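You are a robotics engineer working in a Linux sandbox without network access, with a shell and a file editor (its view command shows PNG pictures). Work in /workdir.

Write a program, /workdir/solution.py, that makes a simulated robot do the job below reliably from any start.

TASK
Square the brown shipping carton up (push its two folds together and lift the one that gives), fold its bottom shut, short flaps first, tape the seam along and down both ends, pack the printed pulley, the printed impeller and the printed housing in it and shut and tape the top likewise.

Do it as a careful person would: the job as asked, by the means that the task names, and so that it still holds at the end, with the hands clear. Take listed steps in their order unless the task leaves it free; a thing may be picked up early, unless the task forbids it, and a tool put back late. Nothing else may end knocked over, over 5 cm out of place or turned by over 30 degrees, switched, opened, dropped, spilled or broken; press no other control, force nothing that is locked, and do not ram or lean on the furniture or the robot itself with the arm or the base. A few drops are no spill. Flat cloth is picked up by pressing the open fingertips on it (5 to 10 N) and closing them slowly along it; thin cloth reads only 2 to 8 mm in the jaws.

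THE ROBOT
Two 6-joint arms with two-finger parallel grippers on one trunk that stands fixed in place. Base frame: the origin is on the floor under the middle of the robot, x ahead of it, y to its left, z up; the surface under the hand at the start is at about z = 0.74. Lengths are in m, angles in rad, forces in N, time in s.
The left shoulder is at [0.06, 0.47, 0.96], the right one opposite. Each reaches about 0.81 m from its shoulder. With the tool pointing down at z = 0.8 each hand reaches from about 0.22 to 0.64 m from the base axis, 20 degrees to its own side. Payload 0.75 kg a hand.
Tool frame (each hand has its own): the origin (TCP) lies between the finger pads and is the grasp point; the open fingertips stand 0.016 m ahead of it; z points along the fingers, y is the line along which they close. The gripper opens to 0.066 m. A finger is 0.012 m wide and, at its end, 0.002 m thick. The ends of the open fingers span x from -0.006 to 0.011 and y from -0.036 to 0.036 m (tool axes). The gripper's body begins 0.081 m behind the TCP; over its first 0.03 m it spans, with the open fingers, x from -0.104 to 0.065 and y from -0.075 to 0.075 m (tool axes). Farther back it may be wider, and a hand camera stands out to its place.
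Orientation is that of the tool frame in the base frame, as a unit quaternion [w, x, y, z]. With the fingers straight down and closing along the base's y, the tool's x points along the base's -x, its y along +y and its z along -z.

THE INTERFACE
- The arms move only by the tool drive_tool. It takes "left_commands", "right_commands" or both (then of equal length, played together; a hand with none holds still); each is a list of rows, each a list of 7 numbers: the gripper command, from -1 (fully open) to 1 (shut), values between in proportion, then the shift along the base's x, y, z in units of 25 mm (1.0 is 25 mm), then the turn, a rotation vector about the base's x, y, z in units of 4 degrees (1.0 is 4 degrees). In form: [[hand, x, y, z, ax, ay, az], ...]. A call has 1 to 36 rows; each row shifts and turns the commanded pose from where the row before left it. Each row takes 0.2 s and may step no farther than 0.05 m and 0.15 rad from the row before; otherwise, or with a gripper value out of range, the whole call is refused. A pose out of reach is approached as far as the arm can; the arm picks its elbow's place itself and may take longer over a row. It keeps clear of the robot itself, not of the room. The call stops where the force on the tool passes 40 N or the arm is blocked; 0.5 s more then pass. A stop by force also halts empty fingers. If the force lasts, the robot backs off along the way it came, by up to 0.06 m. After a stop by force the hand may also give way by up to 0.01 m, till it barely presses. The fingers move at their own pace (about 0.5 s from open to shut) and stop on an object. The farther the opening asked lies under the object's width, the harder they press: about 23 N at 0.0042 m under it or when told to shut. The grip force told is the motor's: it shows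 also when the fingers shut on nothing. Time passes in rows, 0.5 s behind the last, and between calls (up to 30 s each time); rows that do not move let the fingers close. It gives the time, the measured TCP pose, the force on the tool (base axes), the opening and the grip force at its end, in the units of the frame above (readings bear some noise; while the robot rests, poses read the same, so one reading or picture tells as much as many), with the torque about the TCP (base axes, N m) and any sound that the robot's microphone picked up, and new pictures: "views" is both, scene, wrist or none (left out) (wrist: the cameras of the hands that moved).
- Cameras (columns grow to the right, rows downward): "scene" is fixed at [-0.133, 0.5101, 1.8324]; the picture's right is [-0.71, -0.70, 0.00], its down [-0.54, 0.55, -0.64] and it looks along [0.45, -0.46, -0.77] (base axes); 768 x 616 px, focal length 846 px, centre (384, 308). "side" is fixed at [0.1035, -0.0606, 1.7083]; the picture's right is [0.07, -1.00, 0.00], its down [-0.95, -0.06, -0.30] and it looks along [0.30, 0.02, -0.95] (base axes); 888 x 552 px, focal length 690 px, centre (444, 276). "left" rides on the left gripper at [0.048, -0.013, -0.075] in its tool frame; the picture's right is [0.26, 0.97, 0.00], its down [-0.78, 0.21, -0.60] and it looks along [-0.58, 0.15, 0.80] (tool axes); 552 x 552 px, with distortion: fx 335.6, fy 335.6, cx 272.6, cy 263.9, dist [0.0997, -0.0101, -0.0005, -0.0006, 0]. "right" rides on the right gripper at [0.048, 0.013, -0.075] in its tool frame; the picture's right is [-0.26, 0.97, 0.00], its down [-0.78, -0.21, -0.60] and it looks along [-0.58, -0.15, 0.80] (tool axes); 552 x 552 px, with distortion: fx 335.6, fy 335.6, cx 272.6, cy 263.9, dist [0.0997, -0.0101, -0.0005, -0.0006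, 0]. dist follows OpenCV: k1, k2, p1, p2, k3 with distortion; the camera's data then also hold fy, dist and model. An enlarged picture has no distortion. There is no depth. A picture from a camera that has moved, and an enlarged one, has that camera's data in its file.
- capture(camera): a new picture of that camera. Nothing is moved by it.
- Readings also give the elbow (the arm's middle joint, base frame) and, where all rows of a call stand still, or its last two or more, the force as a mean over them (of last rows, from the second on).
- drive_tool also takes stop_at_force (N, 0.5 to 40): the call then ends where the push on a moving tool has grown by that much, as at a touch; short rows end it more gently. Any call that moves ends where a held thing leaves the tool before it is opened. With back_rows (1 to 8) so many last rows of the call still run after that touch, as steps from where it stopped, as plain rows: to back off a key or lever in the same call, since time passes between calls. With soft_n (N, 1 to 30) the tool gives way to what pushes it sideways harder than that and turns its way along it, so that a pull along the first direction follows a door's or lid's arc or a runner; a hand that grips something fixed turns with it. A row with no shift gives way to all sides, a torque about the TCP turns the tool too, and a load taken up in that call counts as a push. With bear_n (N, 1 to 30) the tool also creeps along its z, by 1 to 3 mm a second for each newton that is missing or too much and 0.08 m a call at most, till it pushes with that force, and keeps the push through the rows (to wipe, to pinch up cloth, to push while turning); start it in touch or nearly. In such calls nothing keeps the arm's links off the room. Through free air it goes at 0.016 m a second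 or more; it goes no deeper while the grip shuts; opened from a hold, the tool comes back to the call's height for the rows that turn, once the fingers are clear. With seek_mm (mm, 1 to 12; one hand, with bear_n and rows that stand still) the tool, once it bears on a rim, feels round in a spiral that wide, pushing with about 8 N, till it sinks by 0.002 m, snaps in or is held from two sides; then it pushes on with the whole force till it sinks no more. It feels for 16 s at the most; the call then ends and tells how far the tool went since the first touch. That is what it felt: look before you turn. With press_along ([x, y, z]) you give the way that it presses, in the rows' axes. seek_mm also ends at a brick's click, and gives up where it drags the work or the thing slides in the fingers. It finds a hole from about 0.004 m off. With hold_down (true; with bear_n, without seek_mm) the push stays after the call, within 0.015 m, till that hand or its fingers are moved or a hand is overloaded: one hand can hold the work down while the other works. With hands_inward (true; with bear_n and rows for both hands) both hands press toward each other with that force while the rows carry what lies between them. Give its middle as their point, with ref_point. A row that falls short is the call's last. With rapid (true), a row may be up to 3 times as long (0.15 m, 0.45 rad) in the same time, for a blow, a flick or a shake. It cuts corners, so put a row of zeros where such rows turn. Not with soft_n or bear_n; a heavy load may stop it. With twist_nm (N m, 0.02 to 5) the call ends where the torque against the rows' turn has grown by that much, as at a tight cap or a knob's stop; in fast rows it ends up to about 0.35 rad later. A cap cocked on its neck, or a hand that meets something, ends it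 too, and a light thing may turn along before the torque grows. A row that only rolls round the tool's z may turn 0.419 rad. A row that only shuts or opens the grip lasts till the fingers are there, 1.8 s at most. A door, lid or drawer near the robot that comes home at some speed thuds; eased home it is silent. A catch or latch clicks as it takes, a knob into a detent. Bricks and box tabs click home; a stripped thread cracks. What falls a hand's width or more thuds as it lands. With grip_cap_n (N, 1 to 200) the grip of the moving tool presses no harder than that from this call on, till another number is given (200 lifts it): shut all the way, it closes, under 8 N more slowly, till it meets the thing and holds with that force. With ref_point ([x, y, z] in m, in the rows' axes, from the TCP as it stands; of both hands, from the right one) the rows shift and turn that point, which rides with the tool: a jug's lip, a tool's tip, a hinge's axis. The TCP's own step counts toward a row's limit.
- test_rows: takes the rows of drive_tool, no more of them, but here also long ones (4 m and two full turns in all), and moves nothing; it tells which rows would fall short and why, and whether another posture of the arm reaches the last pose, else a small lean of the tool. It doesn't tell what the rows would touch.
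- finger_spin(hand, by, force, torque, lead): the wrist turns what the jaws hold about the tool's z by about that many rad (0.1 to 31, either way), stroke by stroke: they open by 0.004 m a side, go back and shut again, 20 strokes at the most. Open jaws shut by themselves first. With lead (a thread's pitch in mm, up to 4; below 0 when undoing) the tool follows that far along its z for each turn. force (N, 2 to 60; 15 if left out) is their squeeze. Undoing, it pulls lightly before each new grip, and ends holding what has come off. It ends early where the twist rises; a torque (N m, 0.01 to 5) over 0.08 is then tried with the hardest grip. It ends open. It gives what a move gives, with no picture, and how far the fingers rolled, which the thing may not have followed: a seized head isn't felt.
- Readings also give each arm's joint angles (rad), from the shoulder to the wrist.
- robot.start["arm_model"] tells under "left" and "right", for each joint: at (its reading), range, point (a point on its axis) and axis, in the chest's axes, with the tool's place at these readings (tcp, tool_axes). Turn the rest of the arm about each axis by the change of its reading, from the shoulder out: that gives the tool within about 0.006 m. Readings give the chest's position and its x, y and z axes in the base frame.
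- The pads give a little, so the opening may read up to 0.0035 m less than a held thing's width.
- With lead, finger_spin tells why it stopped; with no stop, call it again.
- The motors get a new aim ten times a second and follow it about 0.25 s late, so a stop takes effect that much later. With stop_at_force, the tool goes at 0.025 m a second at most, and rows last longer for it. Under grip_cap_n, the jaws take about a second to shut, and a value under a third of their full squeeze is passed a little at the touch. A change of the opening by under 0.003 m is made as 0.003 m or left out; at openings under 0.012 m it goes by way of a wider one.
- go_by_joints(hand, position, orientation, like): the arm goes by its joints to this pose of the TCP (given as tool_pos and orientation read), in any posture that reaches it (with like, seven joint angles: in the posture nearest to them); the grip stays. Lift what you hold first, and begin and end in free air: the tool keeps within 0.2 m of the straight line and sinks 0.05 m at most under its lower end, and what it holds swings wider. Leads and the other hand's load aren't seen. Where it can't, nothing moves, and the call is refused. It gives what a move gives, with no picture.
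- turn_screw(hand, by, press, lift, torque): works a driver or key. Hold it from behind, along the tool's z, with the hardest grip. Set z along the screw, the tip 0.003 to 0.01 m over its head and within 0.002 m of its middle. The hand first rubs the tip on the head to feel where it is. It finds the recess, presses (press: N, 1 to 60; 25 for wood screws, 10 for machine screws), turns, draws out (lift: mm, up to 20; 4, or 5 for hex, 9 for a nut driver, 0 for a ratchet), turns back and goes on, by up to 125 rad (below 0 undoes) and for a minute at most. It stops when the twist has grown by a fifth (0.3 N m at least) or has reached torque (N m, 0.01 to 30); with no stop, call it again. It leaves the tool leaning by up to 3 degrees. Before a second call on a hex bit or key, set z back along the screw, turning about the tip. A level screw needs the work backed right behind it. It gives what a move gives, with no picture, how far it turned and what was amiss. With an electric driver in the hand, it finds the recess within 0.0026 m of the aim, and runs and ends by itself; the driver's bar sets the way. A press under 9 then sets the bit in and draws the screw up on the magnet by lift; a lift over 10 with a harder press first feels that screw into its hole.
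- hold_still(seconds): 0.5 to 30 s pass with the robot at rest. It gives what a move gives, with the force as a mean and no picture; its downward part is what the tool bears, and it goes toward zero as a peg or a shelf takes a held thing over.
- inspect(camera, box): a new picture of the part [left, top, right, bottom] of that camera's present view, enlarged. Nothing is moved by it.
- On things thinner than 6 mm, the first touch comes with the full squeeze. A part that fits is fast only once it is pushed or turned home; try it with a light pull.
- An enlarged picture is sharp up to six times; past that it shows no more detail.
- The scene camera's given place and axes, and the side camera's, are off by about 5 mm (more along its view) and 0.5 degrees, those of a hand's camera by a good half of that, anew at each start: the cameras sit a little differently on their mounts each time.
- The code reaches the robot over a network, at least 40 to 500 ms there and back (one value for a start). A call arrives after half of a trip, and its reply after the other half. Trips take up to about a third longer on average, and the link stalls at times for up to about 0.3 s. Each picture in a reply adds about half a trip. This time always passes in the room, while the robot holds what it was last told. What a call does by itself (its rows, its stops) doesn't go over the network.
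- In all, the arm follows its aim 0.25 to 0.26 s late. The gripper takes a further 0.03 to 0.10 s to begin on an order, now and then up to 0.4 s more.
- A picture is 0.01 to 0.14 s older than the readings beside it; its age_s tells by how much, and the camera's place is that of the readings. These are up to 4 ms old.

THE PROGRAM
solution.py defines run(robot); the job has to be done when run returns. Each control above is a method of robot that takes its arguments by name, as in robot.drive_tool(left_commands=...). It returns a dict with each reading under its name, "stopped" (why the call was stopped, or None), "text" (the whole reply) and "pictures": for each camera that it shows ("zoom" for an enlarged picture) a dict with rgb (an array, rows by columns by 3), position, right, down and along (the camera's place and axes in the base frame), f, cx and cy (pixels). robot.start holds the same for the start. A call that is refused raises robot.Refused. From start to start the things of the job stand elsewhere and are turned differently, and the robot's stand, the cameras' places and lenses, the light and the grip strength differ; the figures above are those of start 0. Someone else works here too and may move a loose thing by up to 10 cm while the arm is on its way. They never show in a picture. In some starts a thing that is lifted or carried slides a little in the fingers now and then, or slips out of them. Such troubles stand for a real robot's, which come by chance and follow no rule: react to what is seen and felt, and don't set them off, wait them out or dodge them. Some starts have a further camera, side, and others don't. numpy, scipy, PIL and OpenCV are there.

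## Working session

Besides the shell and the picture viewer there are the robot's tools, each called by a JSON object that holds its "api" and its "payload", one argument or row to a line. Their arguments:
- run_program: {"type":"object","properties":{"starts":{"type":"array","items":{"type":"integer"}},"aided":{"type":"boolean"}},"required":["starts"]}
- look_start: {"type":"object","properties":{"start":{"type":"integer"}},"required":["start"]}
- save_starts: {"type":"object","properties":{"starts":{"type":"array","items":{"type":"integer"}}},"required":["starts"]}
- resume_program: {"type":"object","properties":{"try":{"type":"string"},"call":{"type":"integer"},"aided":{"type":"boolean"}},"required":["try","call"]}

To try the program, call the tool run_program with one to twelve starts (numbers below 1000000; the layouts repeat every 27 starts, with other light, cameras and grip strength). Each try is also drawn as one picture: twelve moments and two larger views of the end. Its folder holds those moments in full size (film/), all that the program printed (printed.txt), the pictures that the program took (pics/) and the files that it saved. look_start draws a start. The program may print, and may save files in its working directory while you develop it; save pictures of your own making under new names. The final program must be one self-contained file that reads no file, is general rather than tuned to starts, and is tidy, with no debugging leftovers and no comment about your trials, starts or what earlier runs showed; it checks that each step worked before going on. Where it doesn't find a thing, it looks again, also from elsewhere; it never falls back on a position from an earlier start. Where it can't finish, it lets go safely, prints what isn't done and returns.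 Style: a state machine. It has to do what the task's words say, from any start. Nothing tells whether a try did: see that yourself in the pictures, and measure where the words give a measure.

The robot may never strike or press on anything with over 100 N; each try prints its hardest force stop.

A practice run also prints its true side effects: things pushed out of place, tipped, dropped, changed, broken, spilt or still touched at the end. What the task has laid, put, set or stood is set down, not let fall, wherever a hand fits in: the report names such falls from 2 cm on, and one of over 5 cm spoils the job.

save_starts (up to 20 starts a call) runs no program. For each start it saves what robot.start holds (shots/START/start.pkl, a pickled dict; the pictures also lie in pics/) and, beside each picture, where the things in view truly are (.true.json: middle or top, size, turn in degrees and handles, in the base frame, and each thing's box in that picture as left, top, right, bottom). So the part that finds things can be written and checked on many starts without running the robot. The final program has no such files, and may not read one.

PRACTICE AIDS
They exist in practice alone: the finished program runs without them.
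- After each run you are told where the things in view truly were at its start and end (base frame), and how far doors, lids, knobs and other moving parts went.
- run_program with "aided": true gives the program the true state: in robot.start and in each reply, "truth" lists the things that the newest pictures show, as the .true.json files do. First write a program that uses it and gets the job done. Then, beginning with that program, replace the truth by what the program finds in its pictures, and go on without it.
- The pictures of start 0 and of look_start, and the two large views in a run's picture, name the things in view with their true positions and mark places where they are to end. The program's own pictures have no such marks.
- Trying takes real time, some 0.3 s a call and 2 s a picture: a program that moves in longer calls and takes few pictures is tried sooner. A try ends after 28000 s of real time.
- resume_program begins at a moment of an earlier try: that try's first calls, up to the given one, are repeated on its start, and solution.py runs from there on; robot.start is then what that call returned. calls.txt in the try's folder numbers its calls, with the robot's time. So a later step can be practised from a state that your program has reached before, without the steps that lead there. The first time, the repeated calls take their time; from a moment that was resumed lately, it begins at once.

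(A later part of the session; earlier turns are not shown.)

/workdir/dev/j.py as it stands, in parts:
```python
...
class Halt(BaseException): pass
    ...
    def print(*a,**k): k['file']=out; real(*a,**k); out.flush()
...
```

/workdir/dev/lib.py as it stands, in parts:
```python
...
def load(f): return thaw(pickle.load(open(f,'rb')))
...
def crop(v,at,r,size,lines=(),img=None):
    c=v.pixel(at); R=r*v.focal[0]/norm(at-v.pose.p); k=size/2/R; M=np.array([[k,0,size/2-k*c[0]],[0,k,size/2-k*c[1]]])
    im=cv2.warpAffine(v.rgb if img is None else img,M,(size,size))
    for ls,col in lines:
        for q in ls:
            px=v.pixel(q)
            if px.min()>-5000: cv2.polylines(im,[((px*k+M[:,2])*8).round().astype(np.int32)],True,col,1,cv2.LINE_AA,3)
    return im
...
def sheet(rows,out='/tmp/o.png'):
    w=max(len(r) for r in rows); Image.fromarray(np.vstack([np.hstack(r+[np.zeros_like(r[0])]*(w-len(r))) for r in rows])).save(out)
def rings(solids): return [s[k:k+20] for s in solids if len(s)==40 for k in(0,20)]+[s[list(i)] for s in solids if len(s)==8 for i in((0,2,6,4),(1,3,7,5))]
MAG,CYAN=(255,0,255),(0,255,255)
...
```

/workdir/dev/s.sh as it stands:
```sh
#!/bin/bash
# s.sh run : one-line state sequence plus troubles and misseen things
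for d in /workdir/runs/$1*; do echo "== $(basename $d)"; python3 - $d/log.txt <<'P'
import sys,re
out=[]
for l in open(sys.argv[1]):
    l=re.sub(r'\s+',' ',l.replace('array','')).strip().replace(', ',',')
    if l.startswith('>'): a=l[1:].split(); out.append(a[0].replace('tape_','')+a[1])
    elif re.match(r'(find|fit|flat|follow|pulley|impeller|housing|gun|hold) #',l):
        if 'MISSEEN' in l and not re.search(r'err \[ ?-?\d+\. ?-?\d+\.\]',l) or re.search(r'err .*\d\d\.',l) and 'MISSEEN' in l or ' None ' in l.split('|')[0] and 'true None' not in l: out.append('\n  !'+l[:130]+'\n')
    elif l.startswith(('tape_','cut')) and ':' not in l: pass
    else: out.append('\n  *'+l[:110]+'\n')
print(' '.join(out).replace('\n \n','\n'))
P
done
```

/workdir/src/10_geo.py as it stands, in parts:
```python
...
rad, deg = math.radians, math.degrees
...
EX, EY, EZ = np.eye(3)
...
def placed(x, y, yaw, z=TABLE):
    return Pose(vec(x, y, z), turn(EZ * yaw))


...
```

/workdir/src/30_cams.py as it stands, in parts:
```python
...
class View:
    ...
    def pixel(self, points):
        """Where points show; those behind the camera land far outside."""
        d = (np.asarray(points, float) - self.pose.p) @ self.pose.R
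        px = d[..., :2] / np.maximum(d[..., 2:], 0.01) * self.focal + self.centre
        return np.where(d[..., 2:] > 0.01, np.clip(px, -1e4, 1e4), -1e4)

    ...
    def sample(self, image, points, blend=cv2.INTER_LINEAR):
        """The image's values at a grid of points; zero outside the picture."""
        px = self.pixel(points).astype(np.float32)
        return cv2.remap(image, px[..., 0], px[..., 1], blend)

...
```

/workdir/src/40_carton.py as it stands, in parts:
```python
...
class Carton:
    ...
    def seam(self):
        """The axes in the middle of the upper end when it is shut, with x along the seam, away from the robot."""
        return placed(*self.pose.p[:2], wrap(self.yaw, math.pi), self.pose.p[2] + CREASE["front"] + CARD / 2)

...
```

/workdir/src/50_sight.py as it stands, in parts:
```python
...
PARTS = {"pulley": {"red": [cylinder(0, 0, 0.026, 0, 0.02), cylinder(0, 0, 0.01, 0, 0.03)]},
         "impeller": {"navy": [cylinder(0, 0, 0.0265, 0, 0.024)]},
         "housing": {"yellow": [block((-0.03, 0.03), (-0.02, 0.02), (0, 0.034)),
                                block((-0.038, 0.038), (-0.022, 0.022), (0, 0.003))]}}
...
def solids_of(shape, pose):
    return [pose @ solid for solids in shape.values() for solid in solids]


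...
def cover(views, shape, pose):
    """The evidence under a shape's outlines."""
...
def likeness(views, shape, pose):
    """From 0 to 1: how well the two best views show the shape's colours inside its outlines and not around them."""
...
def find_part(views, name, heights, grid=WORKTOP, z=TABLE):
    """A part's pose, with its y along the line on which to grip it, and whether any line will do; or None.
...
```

{"api": "run_program", "payload": {
  "starts": [200,201,203,205,207,208],
  "aided": true
}}

```text
start 200: the program ran to its end; ended at 1029 s after 619 calls; force stops 0; side effects: none; picture: runs/070_start200/film.png
truly, at the start (base frame, m): brown shipping carton middle [0.386, -0.096, 0.742], turned -48.0 degrees; printed pulley middle [0.46, 0.103, 0.755], turned 55.0 degrees; brown shipping carton inside top [0.353, -0.126, 0.818], turned -48.0 degrees; printed impeller middle [0.309, 0.117, 0.754], turned -144.0 degrees; printed housing middle [0.292, 0.227, 0.757], turned 65.0 degrees; brown shipping carton front bottom flap middle [0.32, -0.156, 0.742], turned to 0.0 degrees (shut 90.0, open 0.0); brown shipping carton back bottom flap middle [0.421, -0.267, 0.751], turned to 0.0 degrees (shut 90.0, open 0.0); brown shipping carton left bottom flap middle [0.3, -0.127, 0.748], turned to 0.0 degrees (shut 90.0, open 0.0); brown shipping carton back wall middle [0.487, -0.208, 0.751], turned to 178.0 degrees (shut 90.0, open 0.0); brown shipping carton left wall middle [0.363, -0.07, 0.748], turned to 2.0 degrees (shut 90.0, open 0.0); brown shipping carton front top flap middle [0.452, -0.037, 0.742], turned to 0.0 degrees (shut 90.0, open 0.0); brown shipping carton left top flap middle [0.426, -0.013, 0.748], turned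 to 0.0 degrees (shut 90.0, open 0.0); brown shipping carton back top flap middle [0.553, -0.148, 0.751], turned to 0.0 degrees (shut 90.0, open 0.0); red scrap tray middle [0.49, 0.38, 0.754], turned -90.0 degrees; blue tape gun middle [0.499, -0.486, 0.769], turned 0.0 degrees; leaflet middle [0.745, -0.144, 0.873], turned -82.0 degrees
truly, at the end (base frame, m): brown shipping carton middle [0.376, 0.032, 0.793], turned 1.0 degrees; blue tape gun middle [0.499, -0.481, 0.769], turned 9.0 degrees; red scrap tray middle [0.49, 0.38, 0.754], turned -90.0 degrees
truly, parts that move: brown shipping carton front bottom flap turns from 90 (shut) to 0 (open) degrees: 0 at the start, 0 to 90.4 on the way, 89.9 at the end; brown shipping carton back bottom flap turns from 90 (shut) to 0 (open) degrees: 0 at the start, -0.1 to 90.3 on the way, 90 at the end; brown shipping carton left bottom flap turns from 90 (shut) to 0 (open) degrees: 0 at the start, 0 to 171.7 on the way, 89.7 at the end; brown shipping carton back wall turns from 90 (shut) to 0 (open) degrees: 178 at the start, 45 to 178 on the way, 92.6 at the end; brown shipping carton left wall turns from 90 (shut) to 0 (open) degrees: 2 at the start, 2 to 135 on the way, 87.4 at the end; brown shipping carton front top flap turns from 90 (shut) to 0 (open) degrees: 0 at the start, -91.3 to 90.3 on the way, 90.3 at the end; brown shipping carton left top flap turns from 90 (shut) to 0 (open) degrees: 0 at the start, -0.5 to 169.8 on the way, 90.1 at the end; brown shipping carton back top flap turns from 90 (shut) to 0 (open) degrees: 0 at the start, -91.8 to 90.3 on the way, 90.1 at the end
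END finish #619 t=1029 troubles 0

start 201: the program ran to its end; ended at 1005 s after 627 calls; force stops 0; side effects: none; picture: runs/070_start201/film.png
truly, at the start (base frame, m): brown shipping carton middle [0.404, -0.17, 0.742], turned -85.0 degrees; printed pulley middle [0.438, 0.03, 0.755], turned -165.0 degrees; brown shipping carton inside top [0.36, -0.173, 0.818], turned -85.0 degrees; printed impeller middle [0.442, 0.187, 0.754], turned 86.0 degrees; printed housing middle [0.595, 0.062, 0.757], turned 142.0 degrees; brown shipping carton left wall middle [0.401, -0.135, 0.748], turned to 2.0 degrees (shut 90.0, open 0.0); brown shipping carton left bottom flap middle [0.316, -0.142, 0.748], turned to 0.0 degrees (shut 90.0, open 0.0); brown shipping carton front bottom flap middle [0.316, -0.177, 0.742], turned to 0.0 degrees (shut 90.0, open 0.0); red scrap tray middle [0.54, 0.33, 0.754], turned -90.0 degrees; brown shipping carton back wall middle [0.417, -0.319, 0.751], turned to 178.0 degrees (shut 90.0, open 0.0); brown shipping carton back bottom flap middle [0.328, -0.326, 0.751], turned to 0.0 degrees (shut 90.0, open 0.0); brown shipping carton left top flap middle [0.486, -0.128, 0.748], turned to 0.0 degrees (shut 90.0, open 0.0); brown shipping carton front top flap middle [0.493, -0.162, 0.742], turned to 0.0 degrees (shut 90.0, open 0.0); brown shipping carton right wall middle [0.42, -0.354, 0.744], turned to 2.0 degrees (shut 90.0, open 0.0); brown shipping carton right bottom flap middle [0.335, -0.361, 0.744], turned to -0.0 degrees (shut 90.0, open 0.0); brown shipping carton back top flap middle [0.505, -0.312, 0.751], turned to 0.0 degrees (shut 90.0, open 0.0)
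truly, at the end (base frame, m): brown shipping carton middle [0.387, 0.034, 0.793], turned 0.0 degrees; thumb nut middle [0.474, 0.537, 0.834], turned -90.0 degrees; idler lever middle [0.472, 0.578, 0.811], turned -90.0 degrees; extruder cover middle [0.49, 0.58, 0.831], turned -90.0 degrees; blue tape gun middle [0.432, -0.515, 0.769], turned 10.0 degrees
truly, parts that move: brown shipping carton left wall turns from 90 (shut) to 0 (open) degrees: 2 at the start, 2 to 135 on the way, 87.4 at the end; brown shipping carton left bottom flap turns from 90 (shut) to 0 (open) degrees: 0 at the start, 0 to 167.1 on the way, 89.8 at the end; brown shipping carton front bottom flap turns from 90 (shut) to 0 (open) degrees: 0 at the start, -1.9 to 90.4 on the way, 89.9 at the end; brown shipping carton back wall turns from 90 (shut) to 0 (open) degrees: 178 at the start, 45 to 178 on the way, 92.6 at the end; brown shipping carton back bottom flap turns from 90 (shut) to 0 (open) degrees: 0 at the start, -1.2 to 90.3 on the way, 89.8 at the end; brown shipping carton left top flap turns from 90 (shut) to 0 (open) degrees: 0 at the start, -0.9 to 167.4 on the way, 90 at the end; brown shipping carton front top flap turns from 90 (shut) to 0 (open) degrees: 0 at the start, -91.3 to 90.4 on the way, 90.3 at the end; brown shipping carton right wall turns from 90 (shut) to 0 (open) degrees: 2 at the start, 2 to 88.5 on the way, 87.4 at the end
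END finish #627 t=1005 troubles 0

start 203: the program ran to its end; ended at 981 s after 619 calls; force stops 0; side effects: none; picture: runs/070_start203/film.png
truly, at the start (base frame, m): brown shipping carton middle [0.485, -0.05, 0.742], turned -77.0 degrees; printed pulley middle [0.403, 0.195, 0.755], turned -81.0 degrees; brown shipping carton inside top [0.442, -0.06, 0.818], turned -77.0 degrees; printed impeller middle [0.326, 0.076, 0.754], turned -96.0 degrees; printed housing middle [0.551, 0.273, 0.757], turned -172.0 degrees; brown shipping carton back bottom flap middle [0.434, -0.216, 0.751], turned to 0.0 degrees (shut 90.0, open 0.0); brown shipping carton front bottom flap middle [0.399, -0.071, 0.742], turned to 0.0 degrees (shut 90.0, open 0.0); brown shipping carton left bottom flap middle [0.395, -0.036, 0.748], turned to 0.0 degrees (shut 90.0, open 0.0); brown shipping carton right bottom flap middle [0.446, -0.25, 0.744], turned to -0.0 degrees (shut 90.0, open 0.0); brown shipping carton back wall middle [0.52, -0.196, 0.751], turned to 178.0 degrees (shut 90.0, open 0.0); brown shipping carton left wall middle [0.477, -0.016, 0.748], turned to 2.0 degrees (shut 90.0, open 0.0); brown shipping carton right wall middle [0.528, -0.23, 0.744], turned to 2.0 degrees (shut 90.0, open 0.0); brown shipping carton back top flap middle [0.607, -0.175, 0.751], turned to 0.0 degrees (shut 90.0, open 0.0); brown shipping carton front top flap middle [0.572, -0.029, 0.742], turned to 0.0 degrees (shut 90.0, open 0.0); brown shipping carton left top flap middle [0.56, 0.004, 0.748], turned to 0.0 degrees (shut 90.0, open 0.0); brown shipping carton right top flap middle [0.611, -0.21, 0.744], turned to -0.0 degrees (shut 90.0, open 0.0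)
truly, at the end (base frame, m): brown shipping carton middle [0.385, 0.028, 0.793], turned 0.0 degrees; thumb nut middle [0.474, 0.637, 0.834], turned -90.0 degrees; extruder cover middle [0.49, 0.68, 0.831], turned -90.0 degrees; blue tape gun middle [0.487, -0.409, 0.769], turned -6.0 degrees; worn drive gear middle [0.49, 0.68, 0.808], turned 90.0 degrees; red scrap tray middle [0.54, 0.43, 0.754], turned -90.0 degrees
truly, parts that move: brown shipping carton back bottom flap turns from 90 (shut) to 0 (open) degrees: 0 at the start, -1.5 to 90.3 on the way, 90 at the end; brown shipping carton front bottom flap turns from 90 (shut) to 0 (open) degrees: 0 at the start, -1.9 to 90.4 on the way, 89.9 at the end; brown shipping carton left bottom flap turns from 90 (shut) to 0 (open) degrees: 0 at the start, 0 to 171.9 on the way, 89.7 at the end; brown shipping carton right bottom flap turns from 90 (shut) to 0 (open) degrees: -0 at the start, -0 to 171.2 on the way, 89.7 at the end; brown shipping carton back wall turns from 90 (shut) to 0 (open) degrees: 178 at the start, 45 to 178 on the way, 92.3 at the end; brown shipping carton left wall turns from 90 (shut) to 0 (open) degrees: 2 at the start, 2 to 135 on the way, 87.7 at the end; brown shipping carton right wall turns from 90 (shut) to 0 (open) degrees: 2 at the start, 2 to 135 on the way, 87.7 at the end; brown shipping carton back top flap turns from 90 (shut) to 0 (open) degrees: 0 at the start, -90.9 to 90.3 on the way, 90.1 at the end
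END finish #619 t=981 troubles 0

start 205: the program ran to its end; ended at 1043 s after 813 calls; force stops 0; side effects: none; picture: runs/070_start205/film.png
truly, at the start (base frame, m): brown shipping carton middle [0.452, -0.123, 0.742], turned -88.0 degrees; printed pulley middle [0.392, 0.04, 0.755], turned 150.0 degrees; brown shipping carton inside top [0.407, -0.125, 0.818], turned -88.0 degrees; printed impeller middle [0.521, 0.154, 0.754], turned -56.0 degrees; printed housing middle [0.356, 0.186, 0.757], turned 173.0 degrees; brown shipping carton back bottom flap middle [0.369, -0.276, 0.751], turned to 0.0 degrees (shut 90.0, open 0.0); brown shipping carton back wall middle [0.457, -0.273, 0.751], turned to 178.0 degrees (shut 90.0, open 0.0); brown shipping carton front bottom flap middle [0.363, -0.126, 0.742], turned to 0.0 degrees (shut 90.0, open 0.0); brown shipping carton left bottom flap middle [0.365, -0.091, 0.748], turned to 0.0 degrees (shut 90.0, open 0.0); brown shipping carton left wall middle [0.45, -0.088, 0.748], turned to 2.0 degrees (shut 90.0, open 0.0); brown shipping carton back top flap middle [0.546, -0.269, 0.751], turned to 0.0 degrees (shut 90.0, open 0.0); brown shipping carton front top flap middle [0.54, -0.12, 0.742], turned to 0.0 degrees (shut 90.0, open 0.0); brown shipping carton left top flap middle [0.535, -0.085, 0.748], turned to 0.0 degrees (shut 90.0, open 0.0); blue tape gun middle [0.444, -0.497, 0.769], turned 9.0 degrees; leaflet middle [0.754, -0.148, 0.873], turned -94.0 degrees; red scrap tray middle [0.49, 0.38, 0.754], turned -90.0 degrees
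truly, at the end (base frame, m): brown shipping carton middle [0.391, 0.141, 0.792], turned -2.0 degrees; printed pulley middle [0.366, 0.029, 0.761], turned 147.0 degrees; brown shipping carton inside top [0.389, 0.064, 0.748], turned -2.0 degrees; printed impeller middle [0.386, 0.099, 0.758], turned 176.0 degrees; printed housing middle [0.347, 0.337, 0.757], turned 105.0 degrees; brown shipping carton left top flap middle [0.28, 0.068, 0.877], turned to 0.0 degrees (shut 90.0, open 0.0); brown shipping carton back top flap middle [0.392, -0.04, 0.87], turned to -45.8 degrees (shut 90.0, open 0.0); brown shipping carton left wall middle [0.28, 0.068, 0.792], turned to 87.5 degrees (shut 90.0, open 0.0); brown shipping carton front top flap middle [0.392, 0.167, 0.871], turned to -43.7 degrees (shut 90.0, open 0.0); brown shipping carton back wall middle [0.393, -0.013, 0.792], turned to 92.5 degrees (shut 90.0, open 0.0); brown shipping carton left bottom flap middle [0.318, 0.068, 0.746], turned to 89.9 degrees (shut 90.0, open 0.0); brown shipping carton right top flap middle [0.504, 0.061, 0.877], turned to -0.0 degrees (shut 90.0, open 0.0); brown shipping carton front bottom flap middle [0.39, 0.103, 0.742], turned to 90.2 degrees (shut 90.0, open 0.0); brown shipping carton back bottom flap middle [0.394, 0.025, 0.742], turned to 90.0 degrees (shut 90.0, open 0.0); blue tape gun middle [0.453, -0.498, 0.769], turned 8.0 degrees; brown shipping carton right wall middle [0.504, 0.06, 0.792], turned to 87.5 degrees (shut 90.0, open 0.0)
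truly, parts that move: brown shipping carton back bottom flap turns from 90 (shut) to 0 (open) degrees: 0 at the start, 0 to 90.3 on the way, 90 at the end; brown shipping carton back wall turns from 90 (shut) to 0 (open) degrees: 178 at the start, 45 to 178 on the way, 92.5 at the end; brown shipping carton front bottom flap turns from 90 (shut) to 0 (open) degrees: 0 at the start, 0 to 90.3 on the way, 90.2 at the end; brown shipping carton left bottom flap turns from 90 (shut) to 0 (open) degrees: 0 at the start, 0 to 171.3 on the way, 89.9 at the end; brown shipping carton left wall turns from 90 (shut) to 0 (open) degrees: 2 at the start, 2 to 135 on the way, 87.5 at the end; brown shipping carton back top flap turns from 90 (shut) to 0 (open) degrees: 0 at the start, -92.8 to 2.7 on the way, -45.8 at the end; brown shipping carton front top flap turns from 90 (shut) to 0 (open) degrees: 0 at the start, -88.8 to 4 on the way, -43.7 at the end; brown shipping carton left top flap turns from 90 (shut) to 0 (open) degrees: 0 at the start, 0 to 0 on the way, 0 at the end
END pack #813 t=1043 troubles 3

start 207: the program ran to its end; ended at 1104 s after 628 calls; force stops 0; side effects: none; picture: runs/070_start207/film.png
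truly, at the start (base frame, m): brown shipping carton middle [0.364, -0.175, 0.742], turned -64.0 degrees; printed pulley middle [0.401, 0.027, 0.755], turned 175.0 degrees; brown shipping carton inside top [0.324, -0.195, 0.818], turned -64.0 degrees; printed impeller middle [0.289, 0.107, 0.754], turned 67.0 degrees; printed housing middle [0.531, -0.016, 0.757], turned -76.0 degrees; brown shipping carton back wall middle [0.43, -0.309, 0.751], turned to 178.0 degrees (shut 90.0, open 0.0); blue tape gun middle [0.405, -0.504, 0.769], turned 15.0 degrees; brown shipping carton back bottom flap middle [0.35, -0.349, 0.751], turned to 0.0 degrees (shut 90.0, open 0.0); brown shipping carton back top flap middle [0.51, -0.27, 0.751], turned to 0.0 degrees (shut 90.0, open 0.0); brown shipping carton left top flap middle [0.425, -0.106, 0.748], turned to 0.0 degrees (shut 90.0, open 0.0); brown shipping carton left wall middle [0.348, -0.143, 0.748], turned to 2.0 degrees (shut 90.0, open 0.0); brown shipping carton front top flap middle [0.444, -0.136, 0.742], turned to 0.0 degrees (shut 90.0, open 0.0); brown shipping carton left bottom flap middle [0.272, -0.181, 0.748], turned to 0.0 degrees (shut 90.0, open 0.0); brown shipping carton front bottom flap middle [0.284, -0.214, 0.742], turned to 0.0 degrees (shut 90.0, open 0.0); leaflet middle [0.71, -0.204, 0.873], turned -93.0 degrees; red scrap tray middle [0.44, 0.33, 0.754], turned -90.0 degrees
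truly, at the end (base frame, m): brown shipping carton middle [0.385, 0.033, 0.793], turned 1.0 degrees; thumb nut middle [0.374, 0.537, 0.834], turned -90.0 degrees; extruder cover middle [0.39, 0.58, 0.831], turned -90.0 degrees; idler lever middle [0.372, 0.578, 0.811], turned -90.0 degrees; blue tape gun middle [0.415, -0.502, 0.769], turned 15.0 degrees; red scrap tray middle [0.44, 0.33, 0.754], turned -90.0 degrees
truly, parts that move: brown shipping carton back wall turns from 90 (shut) to 0 (open) degrees: 178 at the start, 45 to 178 on the way, 92.6 at the end; brown shipping carton back bottom flap turns from 90 (shut) to 0 (open) degrees: 0 at the start, 0 to 90.4 on the way, 90 at the end; brown shipping carton back top flap turns from 90 (shut) to 0 (open) degrees: 0 at the start, -92.2 to 90.3 on the way, 90.1 at the end; brown shipping carton left top flap turns from 90 (shut) to 0 (open) degrees: 0 at the start, 0 to 170.7 on the way, 90.6 at the end; brown shipping carton left wall turns from 90 (shut) to 0 (open) degrees: 2 at the start, 2 to 135 on the way, 87.4 at the end; brown shipping carton front top flap turns from 90 (shut) to 0 (open) degrees: 0 at the start, -91.1 to 90.4 on the way, 90.3 at the end; brown shipping carton left bottom flap turns from 90 (shut) to 0 (open) degrees: 0 at the start, 0 to 171.6 on the way, 89.7 at the end; brown shipping carton front bottom flap turns from 90 (shut) to 0 (open) degrees: 0 at the start, -0.7 to 90.4 on the way, 89.9 at the end
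END finish #628 t=1103 troubles 0

start 208: the program ran to its end; ended at 990 s after 617 calls; force stops 0; side effects: none; picture: runs/070_start208/film.png
truly, at the start (base frame, m): brown shipping carton middle [0.436, -0.057, 0.742], turned -84.0 degrees; printed pulley middle [0.313, 0.223, 0.755], turned -48.0 degrees; brown shipping carton inside top [0.392, -0.062, 0.818], turned -84.0 degrees; printed impeller middle [0.616, 0.189, 0.754], turned 60.0 degrees; printed housing middle [0.387, 0.128, 0.757], turned -154.0 degrees; brown shipping carton front bottom flap middle [0.348, -0.067, 0.742], turned to 0.0 degrees (shut 90.0, open 0.0); brown shipping carton left bottom flap middle [0.348, -0.032, 0.748], turned to 0.0 degrees (shut 90.0, open 0.0); brown shipping carton back bottom flap middle [0.364, -0.216, 0.751], turned to 0.0 degrees (shut 90.0, open 0.0); brown shipping carton left wall middle [0.432, -0.022, 0.748], turned to 2.0 degrees (shut 90.0, open 0.0); brown shipping carton back wall middle [0.452, -0.206, 0.751], turned to 178.0 degrees (shut 90.0, open 0.0); brown shipping carton right bottom flap middle [0.372, -0.251, 0.744], turned to -0.0 degrees (shut 90.0, open 0.0); brown shipping carton front top flap middle [0.524, -0.048, 0.742], turned to 0.0 degrees (shut 90.0, open 0.0); brown shipping carton left top flap middle [0.517, -0.013, 0.748], turned to 0.0 degrees (shut 90.0, open 0.0); brown shipping carton back top flap middle [0.541, -0.197, 0.751], turned to 0.0 degrees (shut 90.0, open 0.0); brown shipping carton right top flap middle [0.541, -0.232, 0.744], turned to -0.0 degrees (shut 90.0, open 0.0); blue tape gun middle [0.425, -0.382, 0.769], turned 4.0 degrees
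truly, at the end (base frame, m): brown shipping carton middle [0.396, -0.126, 0.792], turned -179.0 degrees; thumb nut middle [0.474, 0.637, 0.834], turned -90.0 degrees; blue tape gun middle [0.438, -0.381, 0.769], turned 3.0 degrees; extruder cover middle [0.49, 0.68, 0.831], turned -90.0 degrees; worn drive gear middle [0.49, 0.68, 0.808], turned 90.0 degrees; red scrap tray middle [0.54, 0.43, 0.754], turned -90.0 degrees
truly, parts that move: brown shipping carton front bottom flap turns from 90 (shut) to 0 (open) degrees: 0 at the start, -1.5 to 90.3 on the way, 89.9 at the end; brown shipping carton left bottom flap turns from 90 (shut) to 0 (open) degrees: 0 at the start, 0 to 168.8 on the way, 89.7 at the end; brown shipping carton back bottom flap turns from 90 (shut) to 0 (open) degrees: 0 at the start, -1.9 to 90.4 on the way, 89.9 at the end; brown shipping carton left wall turns from 90 (shut) to 0 (open) degrees: 2 at the start, 2 to 135 on the way, 87.4 at the end; brown shipping carton back wall turns from 90 (shut) to 0 (open) degrees: 178 at the start, 45 to 178 on the way, 92.6 at the end; brown shipping carton right bottom flap turns from 90 (shut) to 0 (open) degrees: -0 at the start, -0 to 171.2 on the way, 89.7 at the end; brown shipping carton front top flap turns from 90 (shut) to 0 (open) degrees: 0 at the start, -91.6 to 90.3 on the way, 90.2 at the end; brown shipping carton left top flap turns from 90 (shut) to 0 (open) degrees: 0 at the start, 0 to 170 on the way, 90 at the end
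END finish #617 t=990 troubles 0
```

```bash
cd /workdir; dev/s.sh 070; for s in 200 201 203 205 207 208; do echo == $s; grep -E "^ +(tape_|cut|roller|seam)" runs/070_start$s/log.txt | cut -c1-170; done
```

```text
== 070_start200
calibrate#0 survey#11 clear#36 lay#101 square_up#116 roll#148 fold_short#167 turn#185 fold_long#199 take_gun#221 
  *seam shift 0.0 yaw 0.0
  *roller offset -1.5
 far_wall#241 seam#252 
  *seam shift -0.5 yaw -0.3
  *roller offset 1.0
 near_wall#286 cut#303 return_gun#313 roll#328 spread#347 pack#364 pack#390 pack#418 turn#444 fold_short#458 turn#476 fold_long#490 take_gun#509 
  *seam shift 0.5 yaw -0.5
  *roller offset 0.0
 far_wall#530 seam#541 
  *seam shift 0.0 yaw 0.3
  *roller offset -0.5
 near_wall#576 cut#593 return_gun#603 finish#618 
  *The carton is packed and taped shut.
  *END #619 t=1029 cpu=82 mem=489

== 070_start201
calibrate#0 survey#11 clear#36 lay#100 square_up#116 roll#146 fold_short#165 turn#183 fold_long#197 take_gun#219 
  *seam shift -0.5 yaw -0.5
  *roller offset 4.0
 far_wall#239 seam#250 
  *seam shift -0.5 yaw 0.5
  *roller offset -1.0
 near_wall#284 cut#301 return_gun#310 roll#325 spread#344 pack#361 pack#390 pack#420 turn#447 fold_short#461 turn#479 fold_long#493 take_gun#515 
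  *seam shift 1.0 yaw -1.8
  *roller offset 8.5
 far_wall#537 seam#548 
  *seam shift -0.5 yaw 0.0
  *roller offset 0.0
 near_wall#584 cut#601 return_gun#611 finish#626 
  *The carton is packed and taped shut.
  *END #627 t=1005 cpu=82 mem=491

== 070_start203
calibrate#0 survey#11 clear#36 lay#95 square_up#110 roll#140 fold_short#159 turn#176 fold_long#190 take_gun#212 
  *seam shift 1.0 yaw 0.3
  *roller offset -7.5
 far_wall#232 seam#243 
  *seam shift 0.5 yaw 0.0
  *roller offset -2.5
 near_wall#278 cut#295 return_gun#305 roll#320 spread#339 pack#356 pack#387 pack#414 turn#443 fold_short#457 turn#473 fold_long#487 take_gun#509 
  *seam shift 1.0 yaw -0.5
  *roller offset -11.0
 far_wall#531 seam#543 
  *seam shift 0.5 yaw -0.2
  *roller offset 0.0
 near_wall#578 cut#595 return_gun#603 finish#618 
  *The carton is packed and taped shut.
  *END #619 t=981 cpu=81 mem=486

== 070_start205
calibrate#0 survey#11 clear#36 lay#96 square_up#112 roll#143 fold_short#162 turn#180 fold_long#194 take_gun#216 
  *seam shift -1.0 yaw 0.8
  *roller offset -10.5
 far_wall#237 seam#248 
  *seam shift 1.0 yaw -0.5
  *roller offset 0.5
  *tape_seam: the tape does not take on the seam
 return_gun#290 hold_shut#305 take_gun#314 
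  *seam shift 0.0 yaw 0.0
  *roller offset 6.5
 far_wall#334 seam#345 
  *seam shift 0.0 yaw 0.0
  *roller offset 1.5
  *tape_seam: the tape does not take on the seam
 return_gun#387 
  !find #402 BOT(361,-46) y-0 sq88 f[72,90,76,90] | true BOT(357,-50) y-0 sq88 f[90,90,90,90] d26 MISSEEN
 hold_shut#402 
  !follow #405 BOT(361,-46) y0 sq88 f[72,90,76,90] | true BOT(357,-50) y-0 sq88 f[90,90,90,90] d26 MISSEEN
 take_gun#411 
  *seam shift 0.0 yaw 0.0
  *roller offset -8.5
 far_wall#433 seam#444 
  *seam shift 0.0 yaw 0.0
  *roller offset -3.5
  *tape_seam: the tape does not take on the seam
 return_gun#486 hold_shut#501 take_gun#510 
  *seam shift 0.0 yaw 0.0
  *roller offset 2.5
 far_wall#532 seam#543 
  *seam shift 0.0 yaw 0.0
  *roller offset 0.0
 near_wall#578 cut#595 return_gun#605 roll#620 spread#639 pack#656 pack#684 pack#711 
  !housing #716 None err None None ('MISSEEN',[0.347,0.337,0.757])
  !housing #719 None err None None ('MISSEEN',[0.347,0.337,0.757])
  !housing #721 None err None None ('MISSEEN',[0.347,0.337,0.757])
 pack#745 
  !housing #750 None err None None ('MISSEEN',[0.347,0.337,0.757])
  !housing #753 None err None None ('MISSEEN',[0.347,0.337,0.757])
  !housing #755 None err None None ('MISSEEN',[0.347,0.337,0.757])
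 pack#779 
  !housing #784 None err None None ('MISSEEN',[0.347,0.337,0.757])
  !housing #787 None err None None ('MISSEEN',[0.347,0.337,0.757])
  !housing #789 None err None None ('MISSEEN',[0.347,0.337,0.757])
 pack#813 
  *HALT
  *END #813 t=1043 cpu=79 mem=488

== 070_start207
calibrate#0 survey#11 clear#36 lay#99 square_up#115 roll#146 fold_short#165 turn#183 fold_long#197 take_gun#218 
  *seam shift 1.0 yaw -0.8
  *roller offset 2.0
 far_wall#239 seam#250 
  *seam shift 0.0 yaw 0.2
  *roller offset -1.5
 near_wall#285 cut#302 return_gun#312 roll#327 spread#346 pack#363 pack#392 pack#420 turn#450 fold_short#464 turn#482 fold_long#496 take_gun#518 
  *seam shift 2.0 yaw -1.2
  *roller offset 8.5
 far_wall#539 seam#551 
  *seam shift 0.0 yaw 0.2
  *roller offset 2.5
 near_wall#586 cut#603 return_gun#612 finish#627 
  *The carton is packed and taped shut.
  *END #628 t=1103 cpu=81 mem=487

== 070_start208
calibrate#0 survey#11 clear#36 lay#95 square_up#111 roll#142 fold_short#161 turn#179 fold_long#193 take_gun#215 
  *seam shift 1.0 yaw -0.8
  *roller offset 0.5
 far_wall#235 seam#246 
  *seam shift 0.0 yaw 0.3
  *roller offset -0.5
 near_wall#281 cut#298 return_gun#308 roll#323 spread#342 pack#359 pack#383 pack#411 turn#439 fold_short#453 turn#471 fold_long#485 take_gun#507 
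  *seam shift 2.0 yaw -1.0
  *roller offset -2.5
 far_wall#528 seam#540 
  *seam shift 0.0 yaw 0.3
  *roller offset 0.5
 near_wall#575 cut#592 return_gun#601 finish#616 
  *The carton is packed and taped shut.
  *END #617 t=990 cpu=82 mem=487

== 200
       seam shift 0.0 yaw 0.0
       roller offset -1.5
       tape_far_wall -42(123,6,-50)r . .r -20(124,7,-25) .r .
       seam shift -0.5 yaw -0.3
       roller offset 1.0
       tape_seam 102(101,2,11)r . .r 77(76,6,11) . .r 39(40,-1,12) .r .r 1(-3,1,12)r . .r -37(-38,1,12)r . .r -75(-77,1,12)r . .r
       tape_near_wall -20(-129,8,-18)r . . -2(-129,5,-9)
       tape_near_wall -16(-128,0,-27)r . . -38(-127,-1,-48)r .
       cut . . .S
       seam shift 0.5 yaw -0.5
       roller offset 0.0
       tape_far_wall -42(125,2,-46)r .r . -20(124,4,-21)r . .
       seam shift 0.0 yaw 0.3
       roller offset -0.5
       tape_seam 102(100,4,10)r . .r 77(74,6,10) .r . 39(36,0,11)r .r .r 1(-3,2,11) .r .r -37(-42,1,11) .r .r -75(-79,0,11) .r .r
       tape_near_wall -20(-129,5,-19)r . . -2(-122,3,2)r
       tape_near_wall -16(-127,-1,-17)r . .r -38(-126,-4,-41) .r
       cut . .r .S
== 201
       seam shift -0.5 yaw -0.5
       roller offset 4.0
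       tape_far_wall -42(123,4,-51)r .r . -20(126,4,-24) .r .
       seam shift -0.5 yaw 0.5
       roller offset -1.0
       tape_seam 102(101,3,11)r . .r 77(73,4,11)r . .r 39(39,-2,11) .r .r 1(2,0,11) .r .r -37(-38,-2,11)r . .r -75(-77,-3,11)r . .r
       tape_near_wall -20(-130,7,-23)r .r . -2(-130,1,-10)
       tape_near_wall -16(-128,2,-25)r . . -38(-129,-1,-51)r .
       cut . .S
       seam shift 1.0 yaw -1.8
       roller offset 8.5
       tape_far_wall -42(124,3,-51)r . .r -20(126,5,-25) .r .
       seam shift -0.5 yaw 0.0
       roller offset 0.0
       tape_seam 102(100,2,10)r . .r 77(71,3,10) .r . 39(38,0,11)r .r .r 1(-2,1,11) .r .r -37(-41,1,11) .r .r -75(-77,1,11) .r .r
       tape_near_wall -20(-128,6,-27)r .r . -2(-128,4,-5)
       tape_near_wall -16(-127,2,-26)r . . -38(-127,3,-45)r .
       cut . . .S
== 203
       seam shift 1.0 yaw 0.3
       roller offset -7.5
       tape_far_wall -42(123,4,-45)r .r . -20(123,3,-23) .r .r
       seam shift 0.5 yaw 0.0
       roller offset -2.5
       tape_seam 102(100,2,11)r .r . 77(73,7,12) .r .r 39(37,-1,12) .r .r 1(-1,-1,12)r . .r -37(-42,-1,12)r . .r -75(-78,-1,12)r . .r
       tape_near_wall -20(-127,-4,-16)r . . -2(-123,-12,2)r
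       tape_near_wall -16(-129,-11,-20) .r . -38(-127,-10,-42) .r
       cut . . .S
       seam shift 1.0 yaw -0.5
       roller offset -11.0
       tape_far_wall -42(123,6,-53)rS
       tape_far_wall -35(124,6,-42) .r . -13(123,7,-18)r .
       seam shift 0.5 yaw -0.2
       roller offset 0.0
       tape_seam 102(102,3,10)r . .r 77(72,6,11) .r . 39(39,4,11)r .r . 1(2,4,11)r .r . -37(-38,3,11)r .r .r -75(-76,3,11) .r .r
       tape_near_wall -20(-128,0,-28)r .r . -2(-129,-4,-11)
       tape_near_wall -16(-128,-9,-29)r . . -38(-126,-9,-49)r .rS
       cut .rS
== 205
       seam shift -1.0 yaw 0.8
       roller offset -10.5
       tape_far_wall -42(122,5,-47)r .r . -20(123,5,-21)r . .
       seam shift 1.0 yaw -0.5
       roller offset 0.5
       seam shift 0.0 yaw 0.0
       roller offset 6.5
       tape_far_wall 102(94,2,11)r . . 77(72,1,11)r . .r 39(36,-7,12) .r .r 1(-3,-6,11)r . .r -37(-43,-5,12) . .r -75(-78,-7,11) .r .
       tape_far_wall -42(123,8,-51)r .r . -20(124,8,-26) .r .
       seam shift 0.0 yaw 0.0
       roller offset 1.5
       seam shift 0.0 yaw 0.0
       roller offset -8.5
       tape_far_wall 102(101,5,11)r . .r 77(72,7,12) . .r 39(37,3,11) .r .r 1(-3,4,12) . .r -37(-36,3,11)r . .r -75(-77,4,12) . .r
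       tape_far_wall -42(123,5,-44)r .r . -20(121,3,-20)r . .
       seam shift 0.0 yaw 0.0
       roller offset -3.5
       seam shift 0.0 yaw 0.0
       roller offset 2.5
       tape_far_wall 102(100,4,12) . .r 77(71,3,12)r . .r 39(37,-4,11) .r .r 1(-2,-3,11) . .r -37(-39,-5,11) . .r -75(-79,-2,12) . .r
       tape_far_wall -42(124,8,-52)r .r . -20(123,3,-24) .r .
       seam shift 0.0 yaw 0.0
       roller offset 0.0
       tape_seam 102(100,8,12)r . .r 77(75,5,12) .r .r 39(41,-1,12) .r .r 1(-2,0,12) . .r -37(-35,-1,12)r . .r -75(-75,-1,12) . .r
       tape_near_wall -20(-129,9,-23)r . . -2(-127,5,-6)
       tape_near_wall -16(-128,1,-19)r .r . -38(-130,0,-44)r .
       cut . . .S
== 207
       seam shift 1.0 yaw -0.8
       roller offset 2.0
       tape_far_wall -42(123,6,-51)r . .r -20(124,4,-27) .r .
       seam shift 0.0 yaw 0.2
       roller offset -1.5
       tape_seam 102(97,7,11)r .r . 77(73,6,11) .r .r 39(37,-3,12) .r .r 1(-3,0,12)r . .r -37(-41,-1,12)r .r . -75(-79,-2,12)r . .r
       tape_near_wall -20(-129,4,-32)r . . -2(-128,-1,-19)r
       tape_near_wall -16(-128,1,-32)r . .r -38(-128,-1,-58) .
       cut . . .S
       seam shift 2.0 yaw -1.2
       roller offset 8.5
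       tape_far_wall -42(122,6,-55)r .rS
       tape_far_wall -28(123,3,-36)r . .r -6(124,4,-14)
       seam shift 0.0 yaw 0.2
       roller offset 2.5
       tape_seam 102(96,9,10)r . .r 77(75,3,10) .r . 39(35,0,11)r .r .r 1(-4,1,11) .r .r -37(-41,3,11) .r .r -75(-80,1,11)r . .r
       tape_near_wall -20(-128,6,-30)r . .r -2(-127,1,-13)
       tape_near_wall -16(-128,1,-31)r . .r -38(-130,-1,-54) .rS
       cut . .rS
== 208
       seam shift 1.0 yaw -0.8
       roller offset 0.5
       tape_far_wall -42(124,4,-49)r .r . -20(123,4,-25) .r .
       seam shift 0.0 yaw 0.3
       roller offset -0.5
       tape_seam 102(97,7,11)r . .r 77(73,4,11) .r .r 39(36,-2,12) .r . 1(1,-2,11)r .r .r -37(-39,-2,11) .r .r -75(-76,-3,11) .r .r
       tape_near_wall -20(-128,7,-22)r . . -2(-127,-2,-12)
       tape_near_wall -16(-127,-2,-27)r . .r -38(-127,-3,-52) .
       cut . . .S
       seam shift 2.0 yaw -1.0
       roller offset -2.5
       tape_far_wall -42(124,4,-53)rS
       tape_far_wall -35(123,6,-41) .r . -13(124,5,-18)r .
       seam shift 0.0 yaw 0.3
       roller offset 0.5
       tape_seam 102(97,6,10)r . .r 77(74,5,10)r . .r 39(37,1,11) .r .r 1(-2,1,11)r . .r -37(-42,2,11)r . .r -75(-80,2,11)r . .r
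       tape_near_wall -20(-128,5,-28)r . .r -2(-127,-1,-13)
       tape_near_wall -16(-127,-1,-31)r . .r -38(-127,-2,-51) .rS
       cut . .rS
```

```bash
cd /workdir && cat dev/lib.py | head -40; ls runs/070_start205/*.pkl | tr '\n' ' ' | sed 's#runs/070_start205/##g' | cut -c1-2500; sed -n '/^>pack #711/,/^>pack #745/p' runs/070_start205/log.txt
```

```text
import pickle,sys,glob,json,os
for f in sorted(glob.glob('/workdir/src/*.py')): exec(open(f).read())
from PIL import Image
np.set_printoptions(precision=3,suppress=True,linewidth=190)
exec(open('/workdir/dev/j.py').read().split("for _n,_r in")[0])
def load(f): return thaw(pickle.load(open(f,'rb')))
def loadck(f): n,name,J=pickle.load(open(f,'rb')); return thaw(J)
def rundir(r):
    return sorted(glob.glob('/workdir/runs/%s*'%r))[-1]
def crop(v,at,r,size,lines=(),img=None):
    c=v.pixel(at); R=r*v.focal[0]/norm(at-v.pose.p); k=size/2/R; M=np.array([[k,0,size/2-k*c[0]],[0,k,size/2-k*c[1]]])
    im=cv2.warpAffine(v.rgb if img is None else img,M,(size,size))
    for ls,col in lines:
        for q in ls:
            px=v.pixel(q)
            if px.min()>-5000: cv2.polylines(im,[((px*k+M[:,2])*8).round().astype(np.int32)],True,col,1,cv2.LINE_AA,3)
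    return im
def whole(v,size,lines=()):
    k=size/max(v.size); im=np.zeros((size,size,3),np.uint8); a=cv2.resize(v.rgb,None,fx=k,fy=k,interpolation=cv2.INTER_AREA); im[:a.shape[0],:a.shape[1]]=a[:size,:size]
    for ls,col in lines:
        for q in ls:
            px=v.pixel(q)
            if px.min()>-5000: cv2.polylines(im,[(px*k*8).round().astype(np.int32)],True,col,1,cv2.LINE_AA,3)
    return im
def sheet(rows,out='/tmp/o.png'):
    w=max(len(r) for r in rows); Image.fromarray(np.vstack([np.hstack(r+[np.zeros_like(r[0])]*(w-len(r))) for r in rows])).save(out)
def rings(solids): return [s[k:k+20] for s in solids if len(s)==40 for k in(0,20)]+[s[list(i)] for s in solids if len(s)==8 for i in((0,2,6,4),(1,3,7,5))]
MAG,CYAN=(255,0,255),(0,255,255)
def picview(run,n,ck=None):
    """the View taken by call n of a run"""
    d=rundir(run); J=loadck([f for f in sorted(glob.glob(d+'/ck_*.pkl')) if int(os.path.basename(f)[3:6])<=n][-1]); A=J.arms
    A.reading=[l for l in pickle.load(open(d+'/log.pkl','rb')) if l['n']<n][-1]['r']
    caps=[int(l.split()[0]) for l in open(d+'/calls.txt') if 'capture' in l]; f=sorted(glob.glob(d+'/pics/*[ted].json'))[caps.index(n)-len(caps)]; p=json.load(open(f)); p['rgb']=np.array(Image.open(glob.glob(f[:-5]+'.[pj][np]g')[0]).convert('RGB'))
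    return View(f[:-5].split('_')[-1],p,A,J.edge).correct(A,J.mounts)
cfind_036.pkl cfind_096.pkl cfind_112.pkl cfind_143.pkl cfind_162.pkl cfind_180.pkl cfind_194.pkl cfind_305.pkl cfind_402.pkl cfind_501.pkl cfind_620.pkl cfind_639.pkl cfind_656.pkl cfind_684.pkl cfind_711.pkl cfind_745.pkl cfind_779.pkl cfind_813.pkl cfit_216.pkl cflat_031.pkl cfollow_099.pkl cfollow_115.pkl cfollow_147.pkl cfollow_165.pkl cfollow_183.pkl cfollow_197.pkl cfollow_308.pkl cfollow_405.pkl cfollow_504.pkl cfollow_624.pkl cfollow_642.pkl cfollow_670.pkl cfollow_697.pkl ck_011_survey.pkl ck_031_choose.pkl ck_036_clear.pkl ck_091_choose.pkl ck_096_lay.pkl ck_107_choose.pkl ck_112_square_up.pkl ck_138_choose.pkl ck_143_roll.pkl ck_157_choose.pkl ck_162_fold_short.pkl ck_175_choose.pkl ck_180_turn.pkl ck_189_choose.pkl ck_194_fold_long.pkl ck_216_take_gun.pkl ck_237_tape_far_wall.pkl ck_248_tape_seam.pkl ck_290_choose.pkl ck_290_return_gun.pkl ck_300_choose.pkl ck_305_hold_shut.pkl ck_314_take_gun.pkl ck_334_tape_far_wall.pkl ck_345_tape_seam.pkl ck_387_choose.pkl ck_387_return_gun.pkl ck_397_choose.pkl ck_402_hold_shut.pkl ck_411_take_gun.pkl ck_433_tape_far_wall.pkl ck_444_tape_seam.pkl ck_486_choose.pkl ck_486_return_gun.pkl ck_496_choose.pkl ck_501_hold_shut.pkl ck_510_take_gun.pkl ck_532_tape_far_wall.pkl ck_543_tape_seam.pkl ck_578_tape_near_wall.pkl ck_595_cut.pkl ck_605_return_gun.pkl ck_615_choose.pkl ck_620_roll.pkl ck_634_choose.pkl ck_639_spread.pkl ck_651_choose.pkl ck_656_pack.pkl ck_679_choose.pkl ck_684_pack.pkl ck_706_choose.pkl ck_711_pack.pkl ck_740_choose.pkl ck_745_pack.pkl ck_774_choose.pkl ck_779_pack.pkl ck_808_choose.pkl ck_813_pack.pkl gun_031.pkl gun_220.pkl gun_300.pkl gun_318.pkl gun_397.pkl gun_415.pkl gun_496.pkl gun_514.pkl gun_615.pkl log.pkl phousing_031.pkl phousing_041.pkl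 phousing_056.pkl phousing_716.pkl phousing_719.pkl phousing_721.pkl phousing_740.pkl phousing_750.pkl phousing_753.pkl phousing_755.pkl phousing_774.pkl phousing_784.pkl phousing_787.pkl phousing_789.pkl phousing_808.pkl pimpeller_031.pkl pimpeller_061.pkl pimpeller_074.pkl pimpeller_689.pkl pimpeller_706.pkl ppulley_031.pkl ppulley_079.pkl ppulley_091.pkl ppulley_661.pkl ppulley_679.pkl w_240.pkl w_244.pkl w_253.pkl w_257.pkl w_267.pkl w_271.pkl w_275.pkl w_279.pkl w_337.pkl w_341.pkl w_350.pkl w_354.pkl w_364.pkl w_368.pkl w_372.pkl w_376.pkl w_436.pkl w_440.pkl w_449.pkl w_453.pkl w_463.pkl w_467.pkl w_471.pkl w_475.pkl w_535.pkl w_539.pkl w_548.pkl w_552.pkl w_562.pkl w_566.pkl w_570.pkl w_574.pkl w_581.pkl w_585.pkl w_589.pkl w_593.pkl 
>pack #711 t=926
    housing #716 None err None None  ('MISSEEN', [0.347, 0.337, 0.757])
    housing #719 None err None None  ('MISSEEN', [0.347, 0.337, 0.757])
    housing #721 None err None None  ('MISSEEN', [0.347, 0.337, 0.757])
    housing #740 [347. 340.] err [0. 3.] 0  
    find #745 TOP(395,68) y179 sq88 f[-44, 1, -46, 0] | true TOP(392,64) y178 sq88 f[-44, 0, -46, 0] d5 
>pack #745 t=964
```

```bash
cd /workdir && export OMP_NUM_THREADS=1 && cat > /tmp/t.py <<'EOF'
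exec(open('/workdir/dev/lib.py').read())
d='/workdir/runs/070_start205/'
D=load(d+'cfind_305.pkl'); T=D['true']; S=T.seam()
x,y=np.meshgrid(np.linspace(-.13,.13,480),np.linspace(.13,-.13,480))
r1=[v.sample(v.rgb,S@np.stack([x,y,0*x],-1)) for v in D['views'] if v.name in('side','scene','left')]
D=load(d+'phousing_716.pkl'); V=D['views']; P=placed(.347,.337,rad(105))
r2=[crop(v,P.p,.12,480,[(rings(solids_of(PARTS['housing'],P)),CYAN)]) for v in V]
for v in V: print(v.name,likeness([v],PARTS['housing'],P),cover([v],PARTS['housing'],P), v.rgb[tuple(v.pixel(P.p+EZ*.03).astype(int)[::-1].clip(0,500))])
sheet([r1,r2])
print(find_part(V,*D['args']))
L=pickle.load(open(d+'log.pkl','rb'))
EOF
python /tmp/t.py; sed -n '253,292p' runs/070_start205/calls.txt | cut -c1-150 | head -20
```

```text
left 0.49028536733454764 10571.2998046875 [58 42  4]
scene 0.0 0.0 [18 27 45]
side 0.29544264012572025 312.6000061035156 [39 45 58]
253 349.2 s capture
254 350.0 s drive_tool
255 350.8 s drive_tool
256 351.5 s drive_tool
257 351.6 s capture
258 352.4 s drive_tool
259 353.7 s drive_tool
260 354.5 s drive_tool
261 359.4 s drive_tool
262 360.6 s drive_tool
263 361.9 s drive_tool
264 362.7 s drive_tool
265 363.4 s drive_tool
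266 364.5 s drive_tool
267 364.5 s capture
268 365.5 s drive_tool
269 366.5 s drive_tool
270 367.4 s drive_tool
271 367.5 s capture
272 368.3 s drive_toolTraceback (most recent call last):
  File "/tmp/t.py", line 10, in <module>
    print(find_part(V,*D['args']))
          ~~~~~~~~~^^^^^^^^^^^^^^
  File "<string>", line 101, in find_part
TypeError: unhashable type: 'numpy.ndarray'
```

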